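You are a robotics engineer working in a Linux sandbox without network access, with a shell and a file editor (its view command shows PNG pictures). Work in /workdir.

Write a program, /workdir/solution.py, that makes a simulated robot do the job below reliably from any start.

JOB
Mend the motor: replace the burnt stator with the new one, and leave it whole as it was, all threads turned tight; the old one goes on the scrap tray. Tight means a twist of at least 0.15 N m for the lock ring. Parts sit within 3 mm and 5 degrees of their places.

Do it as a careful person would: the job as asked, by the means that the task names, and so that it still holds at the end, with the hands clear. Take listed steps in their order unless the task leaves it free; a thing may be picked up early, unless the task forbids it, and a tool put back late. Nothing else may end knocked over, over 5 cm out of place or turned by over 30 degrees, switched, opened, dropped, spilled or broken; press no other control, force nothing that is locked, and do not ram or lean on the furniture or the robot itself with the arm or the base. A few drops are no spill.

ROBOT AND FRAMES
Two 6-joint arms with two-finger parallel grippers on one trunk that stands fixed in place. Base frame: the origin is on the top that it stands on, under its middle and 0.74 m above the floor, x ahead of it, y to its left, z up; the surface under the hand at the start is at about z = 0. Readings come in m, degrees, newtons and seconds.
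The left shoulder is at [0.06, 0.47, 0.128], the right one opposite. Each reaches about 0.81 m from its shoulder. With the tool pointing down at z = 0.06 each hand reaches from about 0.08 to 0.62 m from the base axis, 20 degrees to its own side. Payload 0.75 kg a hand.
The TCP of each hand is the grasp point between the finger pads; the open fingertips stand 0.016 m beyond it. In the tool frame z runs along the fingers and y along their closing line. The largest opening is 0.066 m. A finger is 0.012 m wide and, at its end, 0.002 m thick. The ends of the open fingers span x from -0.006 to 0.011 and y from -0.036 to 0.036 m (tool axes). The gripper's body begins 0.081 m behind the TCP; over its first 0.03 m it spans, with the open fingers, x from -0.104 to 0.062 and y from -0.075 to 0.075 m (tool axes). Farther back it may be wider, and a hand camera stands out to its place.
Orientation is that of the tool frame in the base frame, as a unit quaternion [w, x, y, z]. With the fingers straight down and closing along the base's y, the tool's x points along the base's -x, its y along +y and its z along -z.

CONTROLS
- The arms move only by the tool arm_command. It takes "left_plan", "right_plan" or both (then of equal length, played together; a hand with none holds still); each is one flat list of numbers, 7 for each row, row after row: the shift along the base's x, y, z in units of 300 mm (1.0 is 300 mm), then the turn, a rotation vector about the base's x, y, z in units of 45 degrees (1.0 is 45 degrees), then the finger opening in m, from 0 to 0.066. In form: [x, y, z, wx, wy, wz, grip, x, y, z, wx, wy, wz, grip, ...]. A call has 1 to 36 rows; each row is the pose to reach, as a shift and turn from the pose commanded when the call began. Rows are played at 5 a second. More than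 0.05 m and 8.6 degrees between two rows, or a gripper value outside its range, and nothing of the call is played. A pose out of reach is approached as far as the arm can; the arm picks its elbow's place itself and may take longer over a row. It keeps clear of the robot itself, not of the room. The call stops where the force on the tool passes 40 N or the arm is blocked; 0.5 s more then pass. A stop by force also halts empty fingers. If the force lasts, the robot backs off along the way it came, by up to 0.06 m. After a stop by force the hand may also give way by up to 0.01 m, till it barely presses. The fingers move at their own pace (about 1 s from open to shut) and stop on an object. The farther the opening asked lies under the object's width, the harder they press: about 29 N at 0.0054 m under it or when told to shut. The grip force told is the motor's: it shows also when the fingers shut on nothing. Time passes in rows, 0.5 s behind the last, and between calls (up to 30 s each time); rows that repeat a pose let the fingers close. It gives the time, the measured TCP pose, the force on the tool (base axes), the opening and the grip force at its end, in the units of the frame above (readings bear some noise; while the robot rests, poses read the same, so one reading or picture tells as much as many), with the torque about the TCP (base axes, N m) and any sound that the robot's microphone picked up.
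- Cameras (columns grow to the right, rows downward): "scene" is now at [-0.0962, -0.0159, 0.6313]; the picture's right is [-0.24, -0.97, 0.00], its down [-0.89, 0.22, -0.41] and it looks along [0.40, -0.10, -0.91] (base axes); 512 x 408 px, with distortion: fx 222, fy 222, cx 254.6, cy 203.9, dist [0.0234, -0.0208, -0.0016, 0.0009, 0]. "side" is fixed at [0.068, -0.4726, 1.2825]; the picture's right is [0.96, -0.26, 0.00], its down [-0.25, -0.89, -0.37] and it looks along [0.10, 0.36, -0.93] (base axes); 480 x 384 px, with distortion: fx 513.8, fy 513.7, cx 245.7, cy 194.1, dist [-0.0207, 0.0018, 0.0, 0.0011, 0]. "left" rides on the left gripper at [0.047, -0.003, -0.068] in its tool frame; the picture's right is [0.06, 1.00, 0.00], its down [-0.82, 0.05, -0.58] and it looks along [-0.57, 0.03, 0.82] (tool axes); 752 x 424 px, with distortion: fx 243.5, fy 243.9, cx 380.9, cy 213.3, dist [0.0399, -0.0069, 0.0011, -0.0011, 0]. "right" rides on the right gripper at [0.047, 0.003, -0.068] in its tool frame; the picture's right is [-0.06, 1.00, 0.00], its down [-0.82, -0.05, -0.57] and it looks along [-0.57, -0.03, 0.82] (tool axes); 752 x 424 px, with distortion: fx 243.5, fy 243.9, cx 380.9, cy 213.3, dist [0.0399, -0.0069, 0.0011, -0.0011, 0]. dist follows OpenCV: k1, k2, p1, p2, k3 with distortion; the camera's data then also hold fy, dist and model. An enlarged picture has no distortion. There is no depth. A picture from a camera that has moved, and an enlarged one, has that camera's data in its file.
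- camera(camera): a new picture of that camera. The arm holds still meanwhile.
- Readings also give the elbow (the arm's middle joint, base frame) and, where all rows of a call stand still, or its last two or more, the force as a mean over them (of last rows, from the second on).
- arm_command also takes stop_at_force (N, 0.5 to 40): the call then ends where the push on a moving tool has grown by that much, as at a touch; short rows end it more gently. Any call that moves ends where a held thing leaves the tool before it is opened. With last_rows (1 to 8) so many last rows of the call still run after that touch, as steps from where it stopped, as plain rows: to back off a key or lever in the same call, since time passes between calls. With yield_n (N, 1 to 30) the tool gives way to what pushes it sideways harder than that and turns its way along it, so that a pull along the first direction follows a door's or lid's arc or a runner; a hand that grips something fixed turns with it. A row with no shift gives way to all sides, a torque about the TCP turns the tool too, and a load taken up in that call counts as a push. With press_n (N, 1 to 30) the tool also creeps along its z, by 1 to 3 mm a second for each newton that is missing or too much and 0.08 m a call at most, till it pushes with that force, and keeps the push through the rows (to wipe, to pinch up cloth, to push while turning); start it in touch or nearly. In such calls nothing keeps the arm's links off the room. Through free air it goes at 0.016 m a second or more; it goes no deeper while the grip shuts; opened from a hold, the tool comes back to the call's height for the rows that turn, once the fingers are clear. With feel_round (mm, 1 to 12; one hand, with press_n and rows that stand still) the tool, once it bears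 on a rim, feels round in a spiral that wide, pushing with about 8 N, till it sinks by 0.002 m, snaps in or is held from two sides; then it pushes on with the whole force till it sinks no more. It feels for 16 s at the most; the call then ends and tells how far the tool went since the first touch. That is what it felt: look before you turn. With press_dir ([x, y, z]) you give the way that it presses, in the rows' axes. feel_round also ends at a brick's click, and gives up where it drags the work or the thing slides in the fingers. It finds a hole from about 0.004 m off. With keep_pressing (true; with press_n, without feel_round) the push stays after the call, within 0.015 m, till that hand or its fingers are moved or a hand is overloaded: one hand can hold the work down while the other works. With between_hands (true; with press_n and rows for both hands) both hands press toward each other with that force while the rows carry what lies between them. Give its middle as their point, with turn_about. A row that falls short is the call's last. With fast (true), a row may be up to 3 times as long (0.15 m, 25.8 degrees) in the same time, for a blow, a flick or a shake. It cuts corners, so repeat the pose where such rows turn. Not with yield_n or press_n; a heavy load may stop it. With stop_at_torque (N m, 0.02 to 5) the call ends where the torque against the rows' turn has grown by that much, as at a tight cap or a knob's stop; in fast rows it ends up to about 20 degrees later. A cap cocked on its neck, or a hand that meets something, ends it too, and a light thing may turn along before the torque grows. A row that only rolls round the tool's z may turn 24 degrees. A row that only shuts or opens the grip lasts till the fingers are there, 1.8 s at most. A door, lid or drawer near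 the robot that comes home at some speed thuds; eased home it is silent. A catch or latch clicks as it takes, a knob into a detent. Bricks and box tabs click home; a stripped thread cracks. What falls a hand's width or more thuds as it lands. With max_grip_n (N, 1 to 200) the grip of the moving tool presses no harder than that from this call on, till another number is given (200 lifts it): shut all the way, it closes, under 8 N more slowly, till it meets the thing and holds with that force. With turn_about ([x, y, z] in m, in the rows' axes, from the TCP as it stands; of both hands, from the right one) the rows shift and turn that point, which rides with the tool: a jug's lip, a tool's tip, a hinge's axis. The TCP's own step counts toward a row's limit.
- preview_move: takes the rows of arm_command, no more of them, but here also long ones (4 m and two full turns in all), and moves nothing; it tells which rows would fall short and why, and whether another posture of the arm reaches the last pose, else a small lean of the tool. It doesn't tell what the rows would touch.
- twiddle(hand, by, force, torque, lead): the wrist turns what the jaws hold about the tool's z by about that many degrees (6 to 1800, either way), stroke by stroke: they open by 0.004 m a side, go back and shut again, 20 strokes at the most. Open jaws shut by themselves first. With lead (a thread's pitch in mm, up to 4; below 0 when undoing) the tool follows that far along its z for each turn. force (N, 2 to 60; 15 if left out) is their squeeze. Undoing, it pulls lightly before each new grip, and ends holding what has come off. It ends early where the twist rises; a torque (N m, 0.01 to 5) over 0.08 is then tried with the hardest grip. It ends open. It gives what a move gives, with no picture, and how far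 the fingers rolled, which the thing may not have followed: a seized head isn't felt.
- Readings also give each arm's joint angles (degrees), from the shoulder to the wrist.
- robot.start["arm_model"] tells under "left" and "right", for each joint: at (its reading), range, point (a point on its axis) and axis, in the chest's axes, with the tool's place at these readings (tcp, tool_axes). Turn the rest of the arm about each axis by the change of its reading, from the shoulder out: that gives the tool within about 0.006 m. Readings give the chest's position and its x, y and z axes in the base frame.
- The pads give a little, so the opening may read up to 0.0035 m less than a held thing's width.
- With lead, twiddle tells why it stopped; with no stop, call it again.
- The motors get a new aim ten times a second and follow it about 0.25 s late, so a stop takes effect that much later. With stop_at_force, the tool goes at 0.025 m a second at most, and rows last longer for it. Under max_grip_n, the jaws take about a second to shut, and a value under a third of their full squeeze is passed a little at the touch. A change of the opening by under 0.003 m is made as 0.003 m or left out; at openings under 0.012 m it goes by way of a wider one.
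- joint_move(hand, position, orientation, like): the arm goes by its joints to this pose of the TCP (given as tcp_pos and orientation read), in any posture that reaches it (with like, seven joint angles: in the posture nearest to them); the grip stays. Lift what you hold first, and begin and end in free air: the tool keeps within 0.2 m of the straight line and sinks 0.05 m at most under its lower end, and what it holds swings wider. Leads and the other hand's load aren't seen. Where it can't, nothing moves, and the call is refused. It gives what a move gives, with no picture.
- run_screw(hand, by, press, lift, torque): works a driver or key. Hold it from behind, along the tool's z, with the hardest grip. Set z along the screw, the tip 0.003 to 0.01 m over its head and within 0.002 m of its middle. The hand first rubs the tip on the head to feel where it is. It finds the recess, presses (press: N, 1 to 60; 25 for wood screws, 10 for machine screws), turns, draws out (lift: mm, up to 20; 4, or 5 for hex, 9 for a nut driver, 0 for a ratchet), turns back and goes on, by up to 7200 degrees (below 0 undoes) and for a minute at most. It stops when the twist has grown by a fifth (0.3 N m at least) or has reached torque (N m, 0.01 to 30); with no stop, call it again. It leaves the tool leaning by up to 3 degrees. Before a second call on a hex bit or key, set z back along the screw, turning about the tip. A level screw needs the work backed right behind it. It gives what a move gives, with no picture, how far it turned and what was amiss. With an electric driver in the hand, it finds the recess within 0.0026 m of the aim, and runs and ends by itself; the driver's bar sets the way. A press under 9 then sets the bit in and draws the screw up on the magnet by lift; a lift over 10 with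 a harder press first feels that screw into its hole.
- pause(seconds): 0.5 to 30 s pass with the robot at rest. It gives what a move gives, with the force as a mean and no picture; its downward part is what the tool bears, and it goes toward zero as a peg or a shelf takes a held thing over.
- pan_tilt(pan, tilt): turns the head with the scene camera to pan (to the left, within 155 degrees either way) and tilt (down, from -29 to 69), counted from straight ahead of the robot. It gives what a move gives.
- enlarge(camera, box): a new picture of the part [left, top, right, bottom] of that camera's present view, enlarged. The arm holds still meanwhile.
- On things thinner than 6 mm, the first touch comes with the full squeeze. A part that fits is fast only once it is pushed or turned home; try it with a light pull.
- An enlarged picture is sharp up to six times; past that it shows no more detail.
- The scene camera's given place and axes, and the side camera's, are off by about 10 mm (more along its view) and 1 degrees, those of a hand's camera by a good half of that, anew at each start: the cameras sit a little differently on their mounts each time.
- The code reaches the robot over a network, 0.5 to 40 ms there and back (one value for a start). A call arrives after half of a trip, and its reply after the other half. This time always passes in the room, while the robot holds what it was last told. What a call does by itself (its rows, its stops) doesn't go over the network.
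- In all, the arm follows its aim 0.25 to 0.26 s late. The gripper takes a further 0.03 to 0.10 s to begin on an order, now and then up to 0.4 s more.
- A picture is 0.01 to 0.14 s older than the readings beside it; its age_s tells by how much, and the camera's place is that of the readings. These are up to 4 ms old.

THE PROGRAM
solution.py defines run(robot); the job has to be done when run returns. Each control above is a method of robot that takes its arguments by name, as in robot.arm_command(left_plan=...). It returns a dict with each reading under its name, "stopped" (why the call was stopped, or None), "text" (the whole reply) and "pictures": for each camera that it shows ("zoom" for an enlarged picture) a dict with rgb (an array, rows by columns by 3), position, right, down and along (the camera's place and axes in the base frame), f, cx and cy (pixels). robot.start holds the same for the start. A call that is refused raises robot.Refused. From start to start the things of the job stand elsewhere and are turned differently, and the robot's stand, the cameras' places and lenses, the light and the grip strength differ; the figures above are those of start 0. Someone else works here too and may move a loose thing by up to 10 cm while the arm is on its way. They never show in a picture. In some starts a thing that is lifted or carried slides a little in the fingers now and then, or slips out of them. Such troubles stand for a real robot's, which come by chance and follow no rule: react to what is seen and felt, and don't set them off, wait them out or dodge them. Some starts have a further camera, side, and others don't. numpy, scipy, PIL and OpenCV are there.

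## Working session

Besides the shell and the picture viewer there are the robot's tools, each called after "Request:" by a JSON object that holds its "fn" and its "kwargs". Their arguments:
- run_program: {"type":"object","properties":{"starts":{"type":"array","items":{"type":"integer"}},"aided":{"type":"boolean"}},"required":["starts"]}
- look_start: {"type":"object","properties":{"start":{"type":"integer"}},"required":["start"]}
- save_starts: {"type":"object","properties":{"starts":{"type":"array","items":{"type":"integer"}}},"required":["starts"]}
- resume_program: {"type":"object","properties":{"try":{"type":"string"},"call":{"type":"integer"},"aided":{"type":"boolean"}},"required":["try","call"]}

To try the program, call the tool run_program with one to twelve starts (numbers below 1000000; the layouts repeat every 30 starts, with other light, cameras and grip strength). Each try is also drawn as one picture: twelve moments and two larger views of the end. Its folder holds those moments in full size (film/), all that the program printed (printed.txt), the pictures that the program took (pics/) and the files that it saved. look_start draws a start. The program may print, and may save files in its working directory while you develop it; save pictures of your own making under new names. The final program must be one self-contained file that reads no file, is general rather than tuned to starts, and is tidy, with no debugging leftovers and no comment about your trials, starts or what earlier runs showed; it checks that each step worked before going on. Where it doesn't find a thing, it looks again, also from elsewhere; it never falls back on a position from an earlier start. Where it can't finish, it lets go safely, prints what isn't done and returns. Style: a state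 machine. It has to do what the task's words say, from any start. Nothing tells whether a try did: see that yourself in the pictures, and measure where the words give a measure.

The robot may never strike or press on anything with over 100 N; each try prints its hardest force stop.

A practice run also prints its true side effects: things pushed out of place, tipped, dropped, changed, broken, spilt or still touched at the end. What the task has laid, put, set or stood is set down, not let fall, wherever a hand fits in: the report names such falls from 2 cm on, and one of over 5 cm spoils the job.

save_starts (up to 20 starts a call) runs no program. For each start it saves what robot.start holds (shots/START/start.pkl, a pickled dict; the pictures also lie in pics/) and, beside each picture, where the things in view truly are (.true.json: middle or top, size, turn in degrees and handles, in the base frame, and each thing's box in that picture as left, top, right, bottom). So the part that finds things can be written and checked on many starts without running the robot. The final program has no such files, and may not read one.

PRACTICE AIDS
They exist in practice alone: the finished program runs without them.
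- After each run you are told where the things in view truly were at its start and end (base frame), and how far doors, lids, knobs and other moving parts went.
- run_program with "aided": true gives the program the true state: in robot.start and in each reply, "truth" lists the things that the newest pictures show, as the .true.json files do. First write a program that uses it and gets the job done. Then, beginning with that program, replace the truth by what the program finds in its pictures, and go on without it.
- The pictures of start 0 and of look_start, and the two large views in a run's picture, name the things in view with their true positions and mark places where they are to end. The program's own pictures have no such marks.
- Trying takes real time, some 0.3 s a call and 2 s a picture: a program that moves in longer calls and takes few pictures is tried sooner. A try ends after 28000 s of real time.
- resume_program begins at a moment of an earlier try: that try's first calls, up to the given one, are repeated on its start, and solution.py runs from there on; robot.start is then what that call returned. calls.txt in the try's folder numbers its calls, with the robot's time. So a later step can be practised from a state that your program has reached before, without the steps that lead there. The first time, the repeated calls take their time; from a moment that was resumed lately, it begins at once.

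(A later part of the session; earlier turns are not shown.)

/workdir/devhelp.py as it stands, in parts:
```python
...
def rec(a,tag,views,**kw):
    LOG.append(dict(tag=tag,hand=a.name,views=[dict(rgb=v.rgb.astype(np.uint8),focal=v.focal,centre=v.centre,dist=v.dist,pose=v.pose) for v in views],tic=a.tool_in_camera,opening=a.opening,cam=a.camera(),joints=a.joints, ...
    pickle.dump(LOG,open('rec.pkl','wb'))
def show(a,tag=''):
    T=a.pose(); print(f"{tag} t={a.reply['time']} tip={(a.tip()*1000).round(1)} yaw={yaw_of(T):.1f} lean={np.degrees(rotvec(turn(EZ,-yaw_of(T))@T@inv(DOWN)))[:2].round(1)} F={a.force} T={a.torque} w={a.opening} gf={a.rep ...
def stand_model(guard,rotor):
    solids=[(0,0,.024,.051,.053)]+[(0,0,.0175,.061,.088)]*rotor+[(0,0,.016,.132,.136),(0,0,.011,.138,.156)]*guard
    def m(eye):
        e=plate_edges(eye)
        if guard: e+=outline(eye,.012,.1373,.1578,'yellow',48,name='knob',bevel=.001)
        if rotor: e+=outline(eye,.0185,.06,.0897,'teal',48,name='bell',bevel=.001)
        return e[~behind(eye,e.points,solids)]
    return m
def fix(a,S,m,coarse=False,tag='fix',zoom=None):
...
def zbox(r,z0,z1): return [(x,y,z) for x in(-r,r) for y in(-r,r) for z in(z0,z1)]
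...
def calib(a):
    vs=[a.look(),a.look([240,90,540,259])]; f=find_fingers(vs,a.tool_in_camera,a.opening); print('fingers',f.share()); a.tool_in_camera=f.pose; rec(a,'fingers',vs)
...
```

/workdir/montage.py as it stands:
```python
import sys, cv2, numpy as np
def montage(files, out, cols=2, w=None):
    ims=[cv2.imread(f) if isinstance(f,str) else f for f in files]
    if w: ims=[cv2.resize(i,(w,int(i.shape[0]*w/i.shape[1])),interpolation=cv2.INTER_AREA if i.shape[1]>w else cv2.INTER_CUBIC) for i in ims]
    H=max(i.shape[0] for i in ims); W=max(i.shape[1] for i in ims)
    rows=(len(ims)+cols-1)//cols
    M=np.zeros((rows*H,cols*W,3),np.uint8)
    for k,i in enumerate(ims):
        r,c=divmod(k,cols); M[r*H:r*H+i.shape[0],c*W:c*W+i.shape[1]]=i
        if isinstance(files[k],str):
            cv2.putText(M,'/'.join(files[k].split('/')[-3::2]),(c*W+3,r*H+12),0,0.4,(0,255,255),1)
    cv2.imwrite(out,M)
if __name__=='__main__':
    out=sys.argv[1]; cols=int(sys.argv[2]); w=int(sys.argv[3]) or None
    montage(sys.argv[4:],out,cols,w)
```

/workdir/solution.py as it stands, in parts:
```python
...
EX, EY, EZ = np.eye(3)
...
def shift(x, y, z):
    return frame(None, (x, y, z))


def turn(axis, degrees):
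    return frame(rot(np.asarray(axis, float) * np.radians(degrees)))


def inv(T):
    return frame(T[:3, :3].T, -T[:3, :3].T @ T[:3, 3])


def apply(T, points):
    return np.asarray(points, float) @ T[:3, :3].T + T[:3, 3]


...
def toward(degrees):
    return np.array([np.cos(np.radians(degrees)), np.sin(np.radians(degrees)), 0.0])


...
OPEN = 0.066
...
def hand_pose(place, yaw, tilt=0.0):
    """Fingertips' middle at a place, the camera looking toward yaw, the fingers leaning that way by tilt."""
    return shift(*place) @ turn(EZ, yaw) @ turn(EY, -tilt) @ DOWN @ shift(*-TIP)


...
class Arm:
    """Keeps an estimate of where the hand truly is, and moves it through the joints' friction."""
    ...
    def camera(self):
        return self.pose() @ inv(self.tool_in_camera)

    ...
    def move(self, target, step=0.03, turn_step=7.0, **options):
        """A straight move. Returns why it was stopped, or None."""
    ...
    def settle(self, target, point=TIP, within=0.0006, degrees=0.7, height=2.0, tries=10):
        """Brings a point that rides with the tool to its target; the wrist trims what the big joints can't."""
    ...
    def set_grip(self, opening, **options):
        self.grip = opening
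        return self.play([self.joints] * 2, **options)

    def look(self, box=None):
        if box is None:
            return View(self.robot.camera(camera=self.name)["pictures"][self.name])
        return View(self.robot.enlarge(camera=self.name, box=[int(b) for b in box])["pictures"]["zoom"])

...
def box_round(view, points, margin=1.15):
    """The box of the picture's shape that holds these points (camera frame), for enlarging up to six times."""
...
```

```bash
cd /workdir; cat devhelp.py; echo ------; cat dv.py; echo ------; sed -n '/^def run/,$p' runs/010_start19/solution.py
```

```text
import pickle
np.set_printoptions(precision=4, suppress=True, linewidth=160)
LOG=[]
def truth_of(robot_reply,T):
    for t in robot_reply.get('truth',[]) or []:
        if 'centre' in t: T[t['name']]=t
def rec(a,tag,views,**kw):
    LOG.append(dict(tag=tag,hand=a.name,views=[dict(rgb=v.rgb.astype(np.uint8),focal=v.focal,centre=v.centre,dist=v.dist,pose=v.pose) for v in views],tic=a.tool_in_camera,opening=a.opening,cam=a.camera(),joints=a.joints,**kw))
    pickle.dump(LOG,open('rec.pkl','wb'))
def show(a,tag=''):
    T=a.pose(); print(f"{tag} t={a.reply['time']} tip={(a.tip()*1000).round(1)} yaw={yaw_of(T):.1f} lean={np.degrees(rotvec(turn(EZ,-yaw_of(T))@T@inv(DOWN)))[:2].round(1)} F={a.force} T={a.torque} w={a.opening} gf={a.reply[a.name+'_grip_force']} {a.reply['stopped'] or ''}", *[l for l in a.reply['text'].split('\n') if not l.startswith(('time','left','right','chest','head'))])
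def stand_model(guard,rotor):
    solids=[(0,0,.024,.051,.053)]+[(0,0,.0175,.061,.088)]*rotor+[(0,0,.016,.132,.136),(0,0,.011,.138,.156)]*guard
    def m(eye):
        e=plate_edges(eye)
        if guard: e+=outline(eye,.012,.1373,.1578,'yellow',48,name='knob',bevel=.001)
        if rotor: e+=outline(eye,.0185,.06,.0897,'teal',48,name='bell',bevel=.001)
        return e[~behind(eye,e.points,solids)]
    return m
def fix(a,S,m,coarse=False,tag='fix',zoom=None):
    v=a.look(); vs=[v]; g=inv(a.camera())@S; cov=a.cover()
    if coarse:
        c=[]
        for roll in (-4,0,4):
            for k in (.92,1,1.08):
                g1=turn(unit(g[:3,3]),roll)@g; g1[:3,3]*=k
                c.append(best_shift(v,m,g1,.17,cov))
        f=max([refine(vs,m,x,[.03]*3+[5]*3,[40,25,15,8,5],cov,prior=g) for x,_ in sorted(c,key=lambda t:-t[1])[:3]],key=Fit.share)
    else: f=refine(vs,m,g,[.005]*3+[1.5]*3,[30,20,12,8,5],cov)
    if zoom is not None:
        vs.append(a.look(box_round(v,apply(f.pose,zoom)))); f=refine(vs,m,f.pose,[.005]*3+[1.5]*3,[8,5,4],cov,prior=g)
    true=S@inv(f.pose)@a.tool_in_camera; d=difference(true,a.pose())
    a.anchor(true); print(tag,'share %.2f doubt %.2f'%(f.share(),f.doubt((0,0,.09))*1000),'corr',(d[:3]*1000).round(1),np.degrees(d[3:]).round(2)); rec(a,tag,vs,T=f.pose)
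def zbox(r,z0,z1): return [(x,y,z) for x in(-r,r) for y in(-r,r) for z in(z0,z1)]
PL=[]
_play=Arm.play
def play_logged(self,way,**o):
    b,s=self.joints.copy(),self.slack.copy(); r=_play(self,way,**o)
    PL.append(dict(h=self.name,n=len(way),before=b,slack=s,goal=way[-1],after=self.joints.copy(),F=self.force,t=r['time']))
    pickle.dump(PL,open('play.pkl','wb'))
    for k,v in r.items():
        if 'reach' in k: print('!!',k,v)
    return r
Arm.play=play_logged
def calib(a):
    vs=[a.look(),a.look([240,90,540,259])]; f=find_fingers(vs,a.tool_in_camera,a.opening); print('fingers',f.share()); a.tool_in_camera=f.pose; rec(a,'fingers',vs)
def scene_zoom(robot,S,pts):
    v=View(robot.start['pictures']['scene'])
    robot.enlarge(camera='scene',box=[int(x) for x in box_round(v,apply(inv(v.pose)@S,pts))])
------
import json, pickle, glob, sys, os
import numpy as np, cv2
np.set_printoptions(precision=4, suppress=True, linewidth=170)
for f in sorted(glob.glob('/workdir/src/*.py')):
    exec(compile(open(f).read(),f,'exec'))
from montage import montage
def loadpic(path):
    d=json.load(open(path[:-4]+'.json')); d['rgb']=cv2.imread(path)[...,::-1].copy(); return d
def loadview(path): return View(loadpic(path))
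def quatT(p,q): return frame(Rotation.from_quat([q[1],q[2],q[3],q[0]]).as_matrix(),p)
def bgr(v): return np.ascontiguousarray(v.rgb[...,::-1]).astype(np.uint8)
def crop(v,box,k=4,grid=10):
    x0,y0,x1,y1=box; im=cv2.resize(bgr(v)[y0:y1,x0:x1],None,fx=k,fy=k,interpolation=cv2.INTER_CUBIC)
    for x in range(-(-x0//grid)*grid,x1,grid): cv2.putText(im,str(x),(int((x-x0+.5)*k),10),0,0.3,(0,0,255)); cv2.line(im,(int((x-x0+.5)*k),0),(int((x-x0+.5)*k),5),(0,0,255))
    for y in range(-(-y0//grid)*grid,y1,grid): cv2.putText(im,str(y),(6,int((y-y0+.5)*k)),0,0.3,(0,0,255)); cv2.line(im,(0,int((y-y0+.5)*k)),(5,int((y-y0+.5)*k)),(0,0,255))
    return im
def overlay(view, edges, T, im=None, k=1, col=(255,0,255), covered=None):
    if im is None: im=cv2.resize(bgr(view),None,fx=k,fy=k,interpolation=cv2.INTER_CUBIC)
    edges=in_sight(view,edges,T,covered)
    if len(edges):
        for p in view.project(apply(T,edges.points)):
            cv2.circle(im,tuple(int(round(((x+.5)*k-.5)*8)) for x in p),10,col,-1,cv2.LINE_AA,3)
    return im
from scipy.optimize import least_squares
def bundle(obs, make, p0, free, rounds=(5,3,3), verbose=True):
    """obs: list of dict(views,T,cov); make(p)->model(eye)."""
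    p=dict(p0)
    for reach in rounds:
        data=[]
        for o in obs:
            eye=inv(o['T'])[:3,3]; mk=o.get('make',make)
            e=mk(p)(eye); e.idx=np.arange(len(e))
            for v in o['views']:
                part=in_sight(v,e,o['T'],o.get('cov'))
                if len(part)==0: continue
                at,n,cl=find_edges(v,part,o['T'],max(2.5,reach*.001*v.focal[0]))
                data.append((o,eye,v,part.idx,at,n,cl,len(e),part.name))
        def res(pp,Ts):
            out=[]
            for o,eye,v,idx,at,n,cl,N,_ in data:
                e=o.get('make',make)(pp)(eye)
                if len(e)!=N: out.append(None); continue
                out.append(((v.project(apply(Ts[id(o)],e.points[idx]))-at)*n).sum(1))
            return out
        Ts={id(o):o['T'] for o in obs}
        r0=res(p,Ts); off=np.cumsum([0]+[len(r) for r in r0]); J=np.zeros((off[-1],len(free)+6*len(obs)))
        for k,name in enumerate(free):
            pp=dict(p); pp[name]+=1e-7
            for i,r in enumerate(res(pp,Ts)):
                if r is not None: J[off[i]:off[i+1],k]=(r-r0[i])/1e-7
        oi={id(o):i for i,o in enumerate(obs)}
        for k in range(6):
            for i,r in enumerate(res(p,{a:nudge(T,1e-6*np.eye(6)[k]) for a,T in Ts.items()})):
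                J[off[i]:off[i+1],len(free)+6*oi[id(data[i][0])]+k]=(r-r0[i])/1e-6
        r=np.concatenate(r0); cl=np.concatenate([d[6] for d in data]); x=np.zeros(J.shape[1])
        reg=np.r_[np.full(len(free),1/.003**2),np.concatenate([1/np.array(o.get('sig',[.02]*3+[.1]*3))**2 for o in obs])]
        for s in (3,2,1.2,.8,.8):
            w=cl/(1+((r+J@x)/s)**2)**2
            H=J.T@(J*w[:,None])+np.diag(reg); x=-np.linalg.solve(H,J.T@(w*r))
        for k,name in enumerate(free): p[name]+=x[k]
        for i,o in enumerate(obs): o['T']=nudge(o['T'],x[len(free)+6*i:][:6])
    sd=np.sqrt(np.diag(np.linalg.inv(H))); rr=r+J@x; names=np.concatenate([d[8] for d in data])
    if verbose:
        print({n:f'{p[n]*1000:.2f}+-{sd[k]*1000:.2f}' for k,n in enumerate(free)})
        print({str(n):(round(float(((np.abs(rr)<1.5)&(cl>.3))[names==n].mean()),2),round(float(np.median(np.abs(rr[names==n]))),2)) for n in np.unique(names)})
    return p
def loadlog(run):
    L=pickle.load(open(run+'/log.pkl','rb')); fs=[f for f in sorted(glob.glob(run+'/pics/*.png')) if '/000_' not in f]
    assert len(fs)==len(L),(len(fs),len(L))
    for l,f in zip(L,fs): l['view']=loadview(f); l['file']=f
    return L
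def loadrec(run):
    L=pickle.load(open(run+'/rec.pkl','rb'))
    for l in L:
        vs=[]
        for d in l['views']:
            v=View.__new__(View); v.__dict__=dict(d); v.rgb=d['rgb'].astype(np.float32); v.height,v.width=v.rgb.shape[:2]; v.maps={}; vs.append(v)
        l['views']=vs
    return L
------
def run(robot):
    TR={}; truth_of(robot.start,TR); t=TR['thrust stand']; c=np.array(t['centre'])*[1,1,0]; S=shift(*c)@turn(EZ,t['yaw'])
    l,a=Arm(robot,'left'),Arm(robot,'right')
    l.move(hand_pose((.25,.3,.23),0)); a.read(l.reply)
    yaw=a.bearing(c); yaw=t['yaw']+45+90*round((yaw-t['yaw']-45)/90)
    a.move(hand_pose(c-.1*toward(yaw)+.21*EZ,yaw)); calib(a)
    m=stand_model(1,1); fix(a,S,m,True)
    T=hand_pose(c+.175*EZ,yaw); a.move(T); print(a.settle(T)); fix(a,S,m)
    T=hand_pose(c+.139*EZ,yaw); a.move(T,.01); print(a.settle(T)); fix(a,S,m,zoom=zbox(.03,.13,.16)); a.settle(T)
    a.set_grip(0); show(a,'grip'); fix(a,S,m,tag='gripped')
    for z in (.16,.26):
        a.move(hand_pose(c+z*EZ,yaw),.01); fix(a,S,stand_model(0,1),tag='lifted',zoom=zbox(.08,0,.02))
    p=np.array([.47,-.46,0]); yaw-=17+45
    a.move(hand_pose(p+.26*EZ,yaw)); show(a)
    for z in (.16,.14,.134,.13,.126,.122,.118):
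        a.move(hand_pose(p+z*EZ,yaw),.01); show(a,f'down {z}')
    rec(a,'parked',[a.look()])
    a.set_grip(OPEN); show(a,'open');rec(a,'parked_open',[a.look()]); a.move(hand_pose(p+.2*EZ,yaw)); rec(a,'parked_up',[a.look()])
    a.move(hand_pose(p+.2*EZ-.1*toward(yaw),yaw)); rec(a,'parked_back',[a.look()])
    ar=a; a=l; a.read(ar.reply)
    yaw=t['yaw']+0; yaw=t['yaw']+45
    a.move(hand_pose(c+.16*EZ-.1*toward(yaw),yaw,15)); calib(a); m=stand_model(0,1); fix(a,S,m,True)
    T=hand_pose(c+.125*EZ,yaw,15); a.move(T);  fix(a,S,m,zoom=zbox(.04,.05,.11)); print(a.settle(T))
    T=hand_pose(c+.069*EZ,yaw,15); a.move(T,.01); print(a.settle(T)); fix(a,S,m,zoom=zbox(.04,.05,.11)); a.settle(T)
    a.set_grip(0); show(a,'grip'); fix(a,S,m,tag='gripped')
    for z in (.072,.076,.08,.085,.09,.1,.11,.13):
        a.move(hand_pose(c+z*EZ,yaw,15),.005); show(a,f'lift {z}'); 
    fix(a,S,stand_model(0,0),tag='rotor up',zoom=zbox(.03,.05,.15))
    scene_zoom(robot,S,zbox(.03,.05,.15))
    a.move(hand_pose([.25,.1,.2],0,35)); a.move(hand_pose([.25,.1,.2],-90,70))
    ar.read(a.reply); ar.move(hand_pose([.25,-.15,.13],90,50)); v=ar.look(); vs=[v,ar.look(box_round(v,apply(inv(ar.camera()),a.tip()+np.array(zbox(.04,-.04,.04)))))]; rec(ar,'under',vs)
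```

```bash
cd /workdir; ls runs runs/010_start19 runs/010_start19/pics; cat runs/010_start19/printed.txt; cat runs/010_start19/calls.txt | cut -c1-150 | tail -60; cat shots/19/pics/000_scene.true.json
```

```text
runs:
002_start0
003_start2
004_start2
005_start19
006_start1
006_start4
006_start7
007_start19
008_start19
009_start19
010_start19
011_start19

runs/010_start19:
calls.txt
film
film.png
pics
play.pkl
printed.txt
rec.pkl
solution.py

runs/010_start19/pics:
000_left.json
000_left.png
000_right.json
000_right.png
000_scene.json
000_scene.png
000_side.json
000_side.png
003_right.json
003_right.png
004_zoom.json
004_zoom.png
005_right.json
005_right.png
014_right.json
014_right.png
018_right.json
018_right.png
019_zoom.json
019_zoom.png
021_right.json
021_right.png
023_right.json
023_right.png
024_zoom.json
024_zoom.png
027_right.json
027_right.png
028_zoom.json
028_zoom.png
038_right.json
038_right.png
041_right.json
041_right.png
043_right.json
043_right.png
045_right.json
045_right.png
047_left.json
047_left.png
048_zoom.json
048_zoom.png
049_left.json
049_left.png
052_left.json
052_left.png
053_zoom.json
053_zoom.png
066_left.json
066_left.png
067_zoom.json
067_zoom.png
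070_left.json
070_left.png
080_left.json
080_left.png
081_zoom.json
081_zoom.png
082_zoom.json
082_zoom.png
fingers 0.9940476190476191
fix share 0.85 doubt 0.60 corr [ 3.4 -7.2 -0.2] [-1.29  1.48  3.82]
True
fix share 0.85 doubt 0.30 corr [-0.4  0.4 -0.1] [ 0.11  0.1  -0.03]
True
fix share 0.81 doubt 0.13 corr [ 0.1 -0.3  0.1] [-0.12 -0.05  0.02]
grip t=14.8 tip=[226.3 -67.9 138.5] yaw=62.3 lean=[-0.2  0.3] F=[-0.8  1.5  4. ] T=[-0.04 -0.06 -0.03] w=0.0232 gf=33.2 
gripped share 0.83 doubt 0.27 corr [0.2 0.  0.2] [ 0.05  0.05 -0.04]
lifted share 0.62 doubt 0.22 corr [-0.  -0.  -0.2] [-0.02  0.04  0.02]
lifted share 0.59 doubt 0.38 corr [-0.7 -3.3  1.7] [ 0.98 -0.18 -0.3 ]
 t=22.6 tip=[ 471.  -456.6  258.5] yaw=-0.0 lean=[-0.   0.1] F=[-8.5 -0.2 -7.3] T=[ 0.   -0.08  0.02] w=0.0232 gf=32.9 
down 0.16 t=25.2 tip=[ 469.9 -459.2  156.8] yaw=-0.2 lean=[-0.1  0.6] F=[5.1 0.6 0.6] T=[ 0.05  0.01 -0.06] w=0.0232 gf=33.3 
down 0.14 t=26.1 tip=[ 469.6 -461.4  140.5] yaw=-0.1 lean=[0.1 0.2] F=[0.3 1.1 1.3] T=[-0.08  0.05 -0.03] w=0.0232 gf=32.8 
down 0.134 t=26.8 tip=[ 469.7 -461.6  133.7] yaw=-0.1 lean=[ 0.1 -0.1] F=[ 1.3 -0.7  0.7] T=[0.04 0.07 0.08] w=0.0232 gf=32.3 
down 0.13 t=27.6 tip=[ 469.9 -460.1  129.5] yaw=-0.3 lean=[ 0. -0.] F=[1.7 0.3 0.2] T=[0.05 0.06 0.07] w=0.0232 gf=32.8 
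down 0.126 t=28.3 tip=[ 471.1 -460.2  126.9] yaw=-0.1 lean=[-0.  -0.5] F=[ 1.9 -0.5  4.1] T=[ 0.19  0.19 -0.09] w=0.0232 gf=32.9 
down 0.122 t=29.0 tip=[ 471.5 -460.3  126.5] yaw=-0.1 lean=[-0.  -0.5] F=[-1.1 -1.6  9.8] T=[-0.14  0.14 -0.18] w=0.0232 gf=33.5 
down 0.118 t=29.8 tip=[ 471.9 -460.1  126.1] yaw=0.2 lean=[ 0.2 -1. ] F=[-1.9 -1.  20.4] T=[ 0.06  0.31 -0.08] w=0.0232 gf=32.4 
open t=32.2 tip=[ 471.5 -459.9  126.6] yaw=0.2 lean=[ 0.2 -1. ] F=[-1.  -0.7 -1.3] T=[-0.06 -0.02 -0.02] w=0.0657 gf=0.1 
!! left hand out of reach, approached as far as the arm can row 8 (row 8: the arm would meet the robot's body; short by 0.008 m and 1.0 degrees)
fingers 1.0
fix share 0.96 doubt 0.41 corr [-2.3 -4.   0.9] [-0.31 -2.15 -1.54]
fix share 0.80 doubt 0.14 corr [ 2.  -0.2 -0.9] [ 0.17  0.17 -0.1 ]
True
True
fix share 0.81 doubt 0.12 corr [ 0.3  0.1 -0.1] [ 0.12  0.18 -0.02]
grip t=54.4 tip=[232.  -68.5  70.5] yaw=-28.5 lean=[  0.3 -15.5] F=[ 3.  -1.2  3.7] T=[-0.02  0.56 -1.04] w=0.0388 gf=33.0 
gripped share 0.66 doubt 0.19 corr [ 0.  -0.3 -0.1] [-0.06 -0.08 -0.21]
lift 0.072 t=55.4 tip=[232.  -68.7  70.5] yaw=-28.7 lean=[  0.3 -15.6] F=[ 6.9 -8.7  0.1] T=[ 0.2   0.38 -1.22] w=0.0388 gf=32.6 
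lift 0.076 t=56.3 tip=[231.2 -66.8  70.5] yaw=-27.5 lean=[  0.2 -15. ] F=[ 8.1 -9.2 -0.4] T=[-0.39  0.14 -1.05] w=0.0376 gf=32.8 
!! left hand out of reach, approached as far as the arm can row 2 (row 2: the arm would meet the robot's body; short by 0.003 m and 0.0 degrees)
lift 0.08 t=57.3 tip=[230.3 -65.7  70.6] yaw=-25.7 lean=[ -0.2 -14.6] F=[ 6.2 -8.8 -3.4] T=[-0.1  -0.08 -0.06] w=0.0372 gf=33.3  heard: pop
!! left hand out of reach, approached as far as the arm can row 1 (row 1: the arm would meet the robot's body; short by 0.005 m and 1.0 degrees)
lift 0.085 t=58.0 tip=[230.3 -65.6  70.9] yaw=-25.6 lean=[ -0.2 -14.6] F=[ 6.2 -9.6 -3. ] T=[-0.13 -0.06 -0.15] w=0.0372 gf=33.0 
!! left hand out of reach, approached as far as the arm can row 1 (row 1: the arm would meet the robot's body; short by 0.005 m and 1.0 degrees)
lift 0.09 t=58.7 tip=[230.6 -65.7  73.4] yaw=-25.7 lean=[ -0.3 -14.8] F=[ 6.9 -8.4 -3.2] T=[-0.14 -0.08 -0.07] w=0.0372 gf=32.9 
!! left hand out of reach, approached as far as the arm can row 1 (row 1: the arm would meet the robot's body; short by 0.004 m and 0.0 degrees)
lift 0.1 t=59.5 tip=[230.6 -65.7  73.6] yaw=-25.7 lean=[ -0.3 -14.8] F=[ 6.  -8.2 -4.9] T=[-0.1  -0.03 -0.07] w=0.0372 gf=32.5 
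!! left hand out of reach, approached as far as the arm can row 1 (row 1: the arm would meet the robot's body; short by 0.006 m and 0.0 degrees)
lift 0.11 t=60.2 tip=[230.6 -65.9  73.9] yaw=-25.7 lean=[ -0.4 -14.8] F=[ 6.2 -7.  -4.5] T=[-0.1  -0.07 -0.06] w=0.0372 gf=33.6 
!! left hand out of reach, approached as far as the arm can row 2 (row 2: the arm would meet the robot's body; short by 0.003 m and 0.0 degrees)
lift 0.13 t=61.1 tip=[230.3 -65.5  75.3] yaw=-25.6 lean=[ -0.3 -14.7] F=[ 4.4 -5.  -8.6] T=[-0.22 -0.12 -0.06] w=0.0372 gf=33.2 
rotor up share 0.47 doubt 1.14 corr [-8.5  1.8  1.1] [-1.31 -3.33  0.93]
!! left hand out of reach, approached as far as the arm can row 1 (row 1: the arm would meet the robot's body; short by 0.025 m and 4.0 degrees)
Traceback (most recent call last):
  File "solution.py", line 703, in run
    a.move(hand_pose([.25,.1,.2],0,35)); a.move(hand_pose([.25,.1,.2],-90,70))
                                         ~~~~~~^^^^^^^^^^^^^^^^^^^^^^^^^^^^^^^
  File "solution.py", line 556, in move
    if self.play(way[first:first + size], **options)["stopped"]:
       ~~~~~~~~~^^^^^^^^^^^^^^^^^^^^^^^^^^^^^^^^^^^^
  File "solution.py", line 662, in play_logged
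    b,s=self.joints.copy(),self.slack.copy(); r=_play(self,way,**o)
                                                ~~~~~^^^^^^^^^^^^^^
  File "solution.py", line 547, in play
    self.read(self.robot.arm_command(**{self.name + "_plan": [float(x) for x in rows]}, **options))
              ~~~~~~~~~~~~~~~~~~~~~~^^^^^^^^^^^^^^^^^^^^^^^^^^^^^^^^^^^^^^^^^^^^^^^^^^^^^^^^^^^^^^
Refused: row 9 steps farther than a row can; nothing moved
15 13.1 s arm_command
16 13.1 s camera
17 13.2 s enlarge
18 14.8 s arm_command
19 14.8 s camera
20 15.9 s arm_command
21 16.0 s camera
22 16.0 s enlarge
23 18.8 s arm_command
24 18.8 s camera
25 18.9 s enlarge
26 22.6 s arm_command
27 25.2 s arm_command
28 26.1 s arm_command
29 26.8 s arm_command
30 27.6 s arm_command
31 28.3 s arm_command
32 29.0 s arm_command
33 29.8 s arm_command
34 29.9 s camera
35 32.2 s arm_command
36 32.2 s camera
37 33.4 s arm_command
38 33.4 s camera
39 34.7 s arm_command
40 34.8 s camera
41 36.9 s arm_command
42 36.9 s camera
43 36.9 s enlarge
44 37.1 s camera
45 39.1 s arm_command
46 39.1 s camera
47 39.1 s enlarge
48 39.9 s arm_command
49 40.6 s arm_command
50 41.4 s arm_command
51 42.2 s arm_command
52 43.1 s arm_command
53 43.8 s arm_command
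54 44.7 s arm_command
55 46.4 s arm_command
56 47.1 s arm_command
57 47.9 s arm_command
58 48.6 s arm_command
59 48.6 s camera
60 48.6 s enlarge
61 54.4 s arm_command
62 54.4 s camera
63 55.4 s arm_command
64 56.3 s arm_command
65 57.3 s arm_command
66 58.0 s arm_command
67 58.7 s arm_command
68 59.5 s arm_command
69 60.2 s arm_command
70 61.1 s arm_command
71 61.1 s camera
72 61.2 s enlarge
73 61.3 s enlarge
74 62.0 s arm_command
{"time_s": 0.0, "things": [{"name": "thrust stand", "centre": [0.227, -0.067, 0.043], "size": [0.172, 0.172, 0.086], "yaw": -73.0, "tilt": 0, "foot_top_z": [0.0, 0.086], "box": [226, 174, 307, 246]}, {"name": "new stator", "centre": [0.285, 0.229, 0.012], "size": [0.031, 0.031, 0.015], "yaw": -95.0, "tilt": 0, "foot_top_z": [0.004, 0.019], "box": [154, 194, 166, 206]}, {"name": "lock ring", "centre": [0.227, -0.067, 0.08], "size": [0.024, 0.024, 0.009], "yaw": -73.0, "tilt": 0, "foot_top_z": [0.076, 0.085]}, {"name": "propeller rotor", "centre": [0.227, -0.067, 0.087], "size": [0.178, 0.038, 0.053], "yaw": -73.0, "tilt": 0, "foot_top_z": [0.06, 0.113], "box": [233, 178, 298, 205]}, {"name": "wire guard", "centre": [0.227, -0.067, 0.085], "size": [0.207, 0.207, 0.146], "yaw": -73.0, "tilt": 0, "foot_top_z": [0.012, 0.158], "box": [224, 155, 309, 239]}, {"name": "burnt stator", "centre": [0.227, -0.067, 0.069], "size": [0.031, 0.031, 0.015], "yaw": -73.0, "tilt": 0, "foot_top_z": [0.061, 0.076]}, {"name": "scrap tray", "top": [0.293, -0.324, 0.004], "size": [0.11, 0.11], "yaw": -94.0}, {"name": "motor leaflet", "centre": [0.503, -0.083, 0.133], "size": [0.42, 0.193, 0.265], "yaw": -96.0, "tilt": 0, "foot_top_z": [0.0, 0.265], "box": [182, 40, 342, 159]}, {"name": "spares tray", "centre": [0.285, 0.229, 0.007], "size": [0.11, 0.11, 0.013], "yaw":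 -95.0, "tilt": 0, "foot_top_z": [0.0, 0.013], "box": [137, 183, 183, 220]}, {"name": "scrap tray", "centre": [0.293, -0.324, 0.014], "size": [0.12, 0.12, 0.028], "yaw": -94.0, "tilt": 0, "foot_top_z": [0.0, 0.028], "box": [324, 157, 377, 198]}]}
```

View /workdir/start0/pics/000_scene.png

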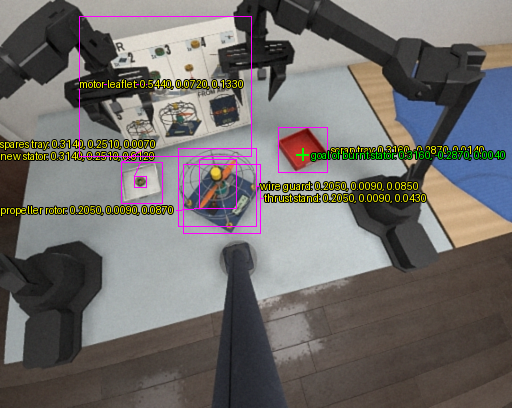

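```bash
cd /workdir; P=runs/010_start19/pics; python3 montage.py v/a.png 2 752 $P/049_left.png $P/053_zoom.png $P/066_left.png $P/067_zoom.png $P/021_right.png $P/027_right.png; ls v pics | head -80
```

```text
pics:

v:
a.png
```

View /workdir/v/a.png

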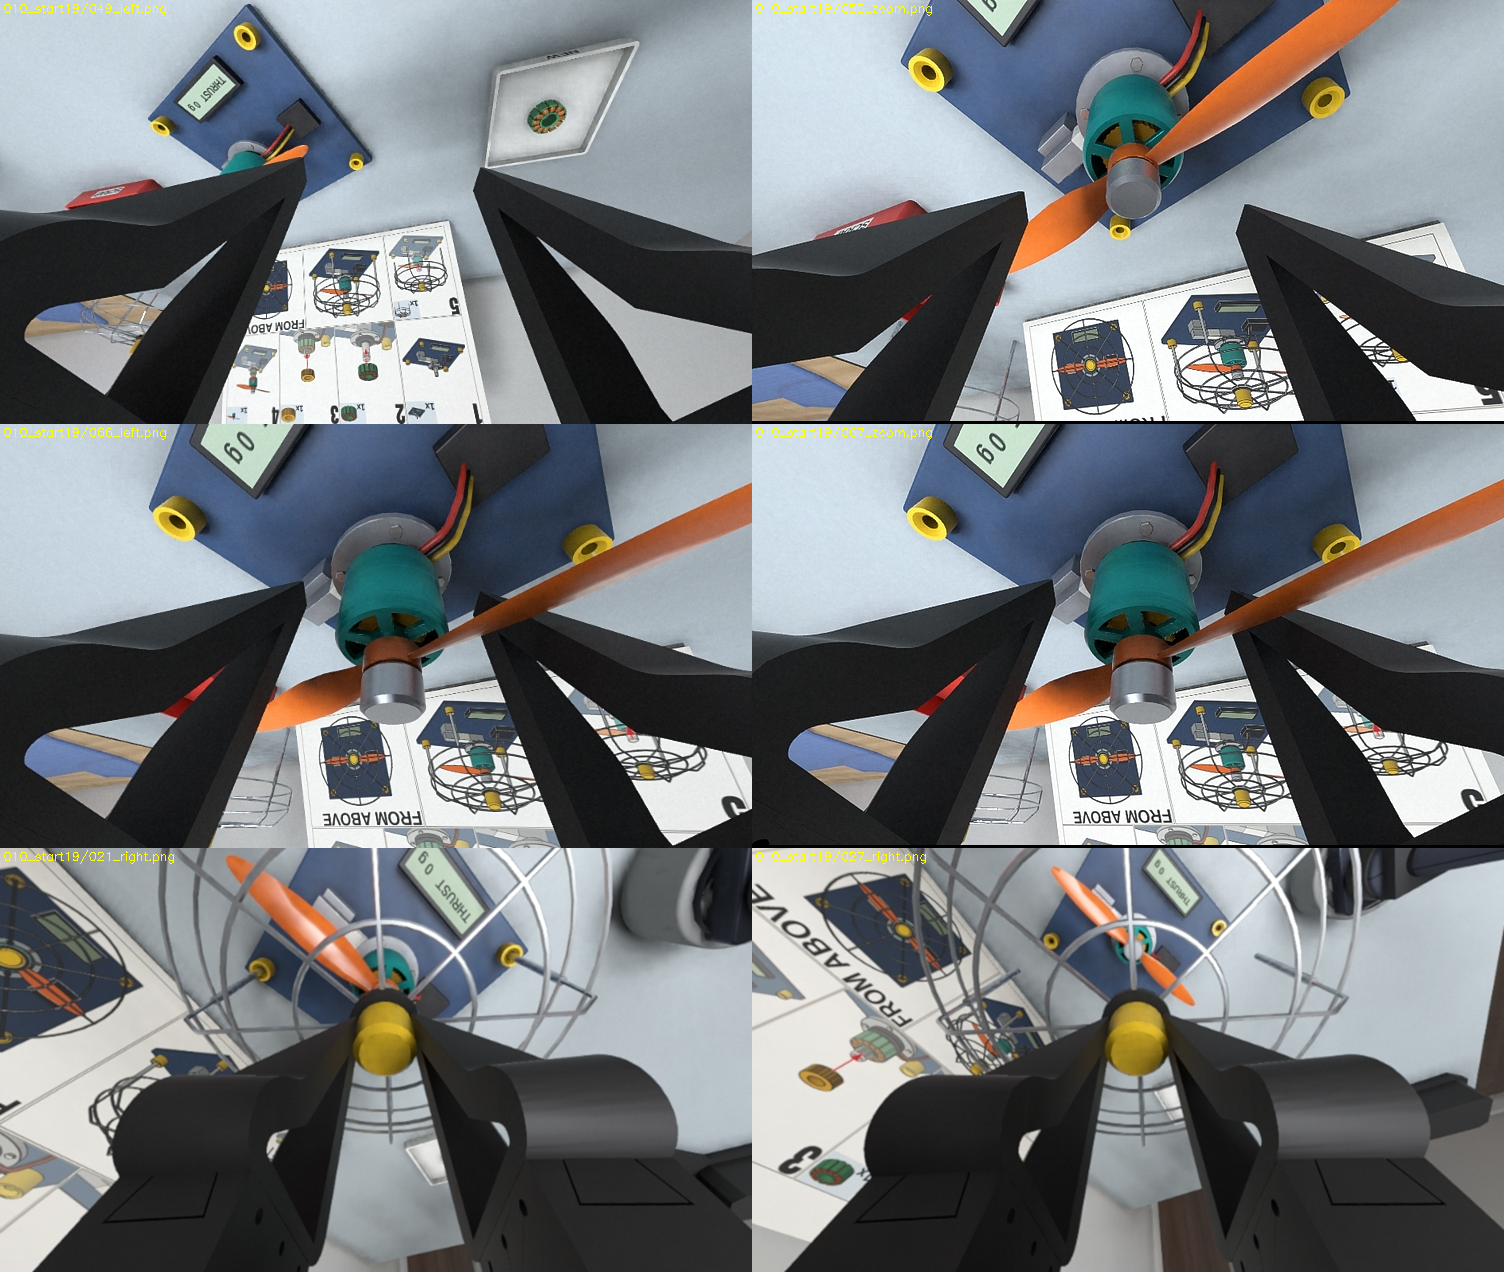

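```bash
cd /workdir; cat >> devhelp.py <<'EOF'
def arms(robot):
    for n in ('left','right'):
        if n not in robot.start['pictures']: robot.start['pictures'][n]=robot.camera(camera=n)['pictures'][n]
    return Arm(robot,'left'),Arm(robot,'right')
def snap(a,tag,pts=None,S=np.eye(4)):
    v=a.look(); vs=[v]
    if pts is not None: vs.append(a.look(box_round(v,apply(inv(a.camera())@S,pts))))
    rec(a,tag,vs,T=inv(a.camera())@S)
EOF
cat > e.py <<'EOF'
def run(robot):
    c=np.array([.227,-.067,0]); S=shift(*c)@turn(EZ,-73)
    l,a=arms(robot)
    yaw=17
    a.move(hand_pose(c-.05*toward(yaw)+.17*EZ,yaw)); calib(a)
    m=stand_model(0,1); fix(a,S,m,True)
    T=hand_pose(c+.13*EZ,yaw); a.move(T); print(a.settle(T)); fix(a,S,m,zoom=zbox(.025,.05,.115))
    T=hand_pose(c+.1045*EZ,yaw); a.move(T,.01); print(a.settle(T)); fix(a,S,m,zoom=zbox(.025,.05,.115)); a.settle(T)
    a.set_grip(0); show(a,'grip'); fix(a,S,m,tag='gripped',zoom=zbox(.025,.05,.115))
    for z in (.107,.11,.114,.118,.123,.13,.14,.15):
        a.move(hand_pose(c+z*EZ,yaw),.005); show(a,f'lift {z}'); 
    fix(a,S,stand_model(0,0),tag='rotor up',zoom=zbox(.025,.05,.15))
    p=np.array([.2,-.225,0])
    a.move(hand_pose(p+.15*EZ,yaw)); snap(a,'carry')
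    for z in (.07,.055,.05,.047,.044,.041):
        a.move(hand_pose(p+z*EZ,yaw),.01); show(a,f'down {z}')
    snap(a,'parked',zbox(.025,0,.055),shift(*p))
    a.set_grip(.04); show(a,'open'); a.move(hand_pose(p+.08*EZ,yaw)); snap(a,'parked up',zbox(.025,0,.055),shift(*p))
    a.move(hand_pose(p+.15*EZ,yaw)); a.set_grip(OPEN)
    m=stand_model(0,0)
    for yaw,back,z,tilt in ((17,.05,.13,0),(17,0,.11,0),(62,.03,.1,10),(107,.03,.1,20),(107,-.035,.12,-10),(152,.03,.10,0),(62,0,.08,0)):
        a.move(hand_pose(c-back*toward(yaw)+z*EZ,yaw,tilt)); fix(a,S,m,True,tag='ring',zoom=zbox(.02,.05,.09))
EOF
cat src/*.py devhelp.py e.py > solution.py
```

```text
(no output)
```

Request:
{"fn": "resume_program", "kwargs": {"try": "010_start19", "call": 40, "aided": true}}

```text
start 19: the program ran to its end; ended at 88 s after 75 calls; force stops 0; side effects: none; picture: runs/012_start19/film.png
truly, at the start (base frame, m): thrust stand middle [0.227, -0.067, 0.043], turned -73.0 degrees; new stator middle [0.285, 0.229, 0.012], turned -95.0 degrees; lock ring middle [0.227, -0.067, 0.08], turned -73.0 degrees; propeller rotor middle [0.227, -0.067, 0.087], turned -73.0 degrees; wire guard middle [0.227, -0.067, 0.085], turned -73.0 degrees; burnt stator middle [0.227, -0.067, 0.069], turned -73.0 degrees; scrap tray top [0.293, -0.324, 0.004], turned -94.0 degrees; motor leaflet middle [0.503, -0.083, 0.133], turned -96.0 degrees; spares tray middle [0.285, 0.229, 0.007], turned -95.0 degrees; scrap tray middle [0.293, -0.324, 0.014], turned -94.0 degrees
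truly, at the end (base frame, m): thrust stand middle [0.227, -0.067, 0.043], turned -73.0 degrees; new stator middle [0.285, 0.229, 0.012], turned -95.0 degrees; lock ring middle [0.227, -0.067, 0.08], turned -73.0 degrees; propeller rotor middle [0.199, -0.227, 0.027], turned -74.0 degrees; wire guard middle [0.47, -0.455, 0.073], turned -135.0 degrees; burnt stator middle [0.227, -0.067, 0.069], turned -73.0 degrees; scrap tray top [0.293, -0.324, 0.004], turned -94.0 degrees; spares tray middle [0.285, 0.229, 0.007], turned -95.0 degrees; scrap tray middle [0.293, -0.324, 0.014], turned -94.0 degrees; motor leaflet middle [0.524, -0.093, 0.133], turned -90.0 degrees
t 0.15 corr [0.  0.  0.1] [ 0.02  0.05 -0.16]
lift 0.107 t=53.7 tip=[227.  -67.  104.6] yaw=17.0 lean=[-0.4  0.1] F=[-0.6 -0.7 -3.8] T=[ 0.29 -0.04  0.02] w=0.0167 gf=32.8 
lift 0.11 t=54.6 tip=[227.1 -66.7 109.2] yaw=17.0 lean=[-0.5  0.2] F=[ 0.2 -0.9 -4.3] T=[ 0.06 -0.05  0.04] w=0.0167 gf=32.6  heard: pop
lift 0.114 t=55.4 tip=[226.6 -67.1 113.6] yaw=17.0 lean=[-0.1 -0. ] F=[ 0.2  0.9 -4.8] T=[ 0.06 -0.05  0.04] w=0.0167 gf=32.9 
lift 0.118 t=56.1 tip=[227.4 -66.6 118.1] yaw=16.8 lean=[-0.1  0.1] F=[-0.3 -3.4 -3.9] T=[-0.16 -0.06 -0.07] w=0.0167 gf=33.2 
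lift 0.123 t=56.8 tip=[227.9 -65.4 125.7] yaw=17.4 lean=[ 0.4 -0.3] F=[ 0.4 -0.6 -3.6] T=[ 0.02  0.05 -0.1 ] w=0.0167 gf=32.4 
lift 0.13 t=57.5 tip=[228.3 -64.2 133.9] yaw=17.3 lean=[ 0.4 -0.2] F=[ 0.  -1.3 -3.7] T=[ 0.06 -0.1   0.1 ] w=0.0167 gf=33.1 
lift 0.14 t=58.5 tip=[227.2 -64.8 141.9] yaw=17.2 lean=[ 0.5 -0.4] F=[ 0.9 -1.3 -3.5] T=[ 0.02 -0.07  0.05] w=0.0167 gf=33.1 
lift 0.15 t=59.4 tip=[226.8 -65.9 150.7] yaw=17.0 lean=[ 0.1 -0.1] F=[ 0.6  0.  -4. ] T=[ 0.03 -0.09  0.02] w=0.0167 gf=33.4 
rotor up share 0.41 doubt 2.12 corr [-1.1  1.2  0.3] [-0.14 -0.41  0.03]
down 0.07 t=63.9 tip=[ 200.  -226.5   75.9] yaw=17.1 lean=[ 0.9 -0.7] F=[1.  0.9 2. ] T=[0. 0. 0.] w=0.0167 gf=33.2 
down 0.055 t=65.0 tip=[ 200.  -226.5   53.7] yaw=16.9 lean=[-0.4  0.4] F=[1.  0.2 2.2] T=[-0.01  0.04  0.04] w=0.0167 gf=32.7 
down 0.05 t=65.7 tip=[ 199.2 -224.7   49.2] yaw=16.9 lean=[-0.4  0.5] F=[2.  0.3 2.6] T=[-0.01  0.06  0.05] w=0.0167 gf=32.8 
down 0.047 t=66.5 tip=[ 198.9 -225.4   45.3] yaw=16.9 lean=[-0.1  0. ] F=[ 2.2  5.1 -0.5] T=[-0.07 -0.02 -0.06] w=0.0167 gf=33.0 
down 0.044 t=67.2 tip=[ 198.9 -225.2   44.7] yaw=17.1 lean=[0.1 0. ] F=[-1.7 -2.2  8.4] T=[-0.21 -0.02 -0.08] w=0.0167 gf=33.5 
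down 0.041 t=67.9 tip=[ 198.8 -225.1   43.4] yaw=17.3 lean=[ 0.4 -0.1] F=[-4.4 -2.4 20.7] T=[-0.35  0.16 -0.05] w=0.0167 gf=33.3 
open t=69.3 tip=[ 199.7 -222.9   41.4] yaw=17.1 lean=[ 0.7 -0.2] F=[-1.9 -0.2 12.2] T=[-0.08  0.03  0.02] w=0.0391 gf=0.1 
ring share 0.89 doubt 0.36 corr [ 0.9 -2.  -0.6] [0.34 0.22 0.25]
ring share 0.97 doubt 0.75 corr [-0.4  0.9  0.6] [-0.1  -0.02 -0.2 ]
ring share 0.98 doubt 0.42 corr [ 0.7 -1.  -0.1] [-0.24  0.3  -0.  ]
ring share 0.88 doubt 0.34 corr [ 0.9 -0.5 -0.4] [-0.3  -0.02  0.03]
ring share 0.98 doubt 1.60 corr [-0.7  1.4 -0.2] [ 0.17 -0.03  0.14]
ring share 0.87 doubt 0.45 corr [1.1 0.1 0.2] [-0.29 -0.1   0.04]
ring share 0.98 doubt 0.47 corr [-0.7 -1.   0.1] [ 0.43  0.51 -0.03]
```

```bash
cd /workdir; ls runs/012_start19/pics | grep png | tr '\n' ' '; head -8 runs/012_start19/printed.txt; tail -30 runs/012_start19/calls.txt | tr '\n' ';'; F=$(ls runs/012_start19/pics/*.png); python3 montage.py v/a.png 2 752 $(echo "$F" | tail -22 | head -8); python3 montage.py v/b.png 2 752 $(echo "$F" | tail -14 | grep zoom) $(echo "$F" | tail -12 | head -1)
```

```text
046_right.png 047_left.png 050_right.png 051_zoom.png 052_right.png 065_right.png 066_zoom.png 073_right.png 074_zoom.png 076_right.png 077_zoom.png 087_right.png 088_zoom.png 091_right.png 099_right.png 100_zoom.png 103_right.png 104_zoom.png 109_right.png 110_zoom.png 112_right.png 113_zoom.png 116_right.png 117_zoom.png 119_right.png 120_zoom.png 122_right.png 123_zoom.png 126_right.png 127_zoom.png 129_right.png 130_zoom.png fingers 1.0
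fix share 0.82 doubt 0.31 corr [ 2.4 -7.9 -0.3] [-1.09  1.1   3.72]
False
fix share 0.80 doubt 0.15 corr [1.  0.5 0. ] [-0.17  0.44 -0.06]
True
fix share 0.80 doubt 0.13 corr [ 0.1 -0.3 -0.1] [-0.07  0.    0.06]
grip t=52.9 tip=[227.  -67.  104.6] yaw=17.2 lean=[-0.4  0. ] F=[-2.6 -6.8  0.5] T=[ 0.13 -0.07 -0.04] w=0.0167 gf=33.2 
gripped share 0.78 doubt 0.15 corr [0.  0.  0.1] [ 0.02  0.05 -0.16]
86 67.9 s arm_command;87 67.9 s camera;88 67.9 s enlarge;89 69.3 s arm_command;90 70.2 s arm_command;91 70.2 s camera;92 70.2 s enlarge;93 71.4 s arm_command;94 72.5 s arm_command;95 74.0 s arm_command;96 74.0 s camera;97 74.3 s enlarge;98 75.3 s arm_command;99 75.3 s camera;100 75.5 s enlarge;101 77.5 s arm_command;102 77.5 s camera;103 77.8 s enlarge;104 79.7 s arm_command;105 79.7 s camera;106 79.9 s enlarge;107 81.7 s arm_command;108 81.7 s camera;109 81.8 s enlarge;110 83.9 s arm_command;111 83.9 s camera;112 84.1 s enlarge;113 87.3 s arm_command;114 87.3 s camera;115 87.5 s enlarge;
```

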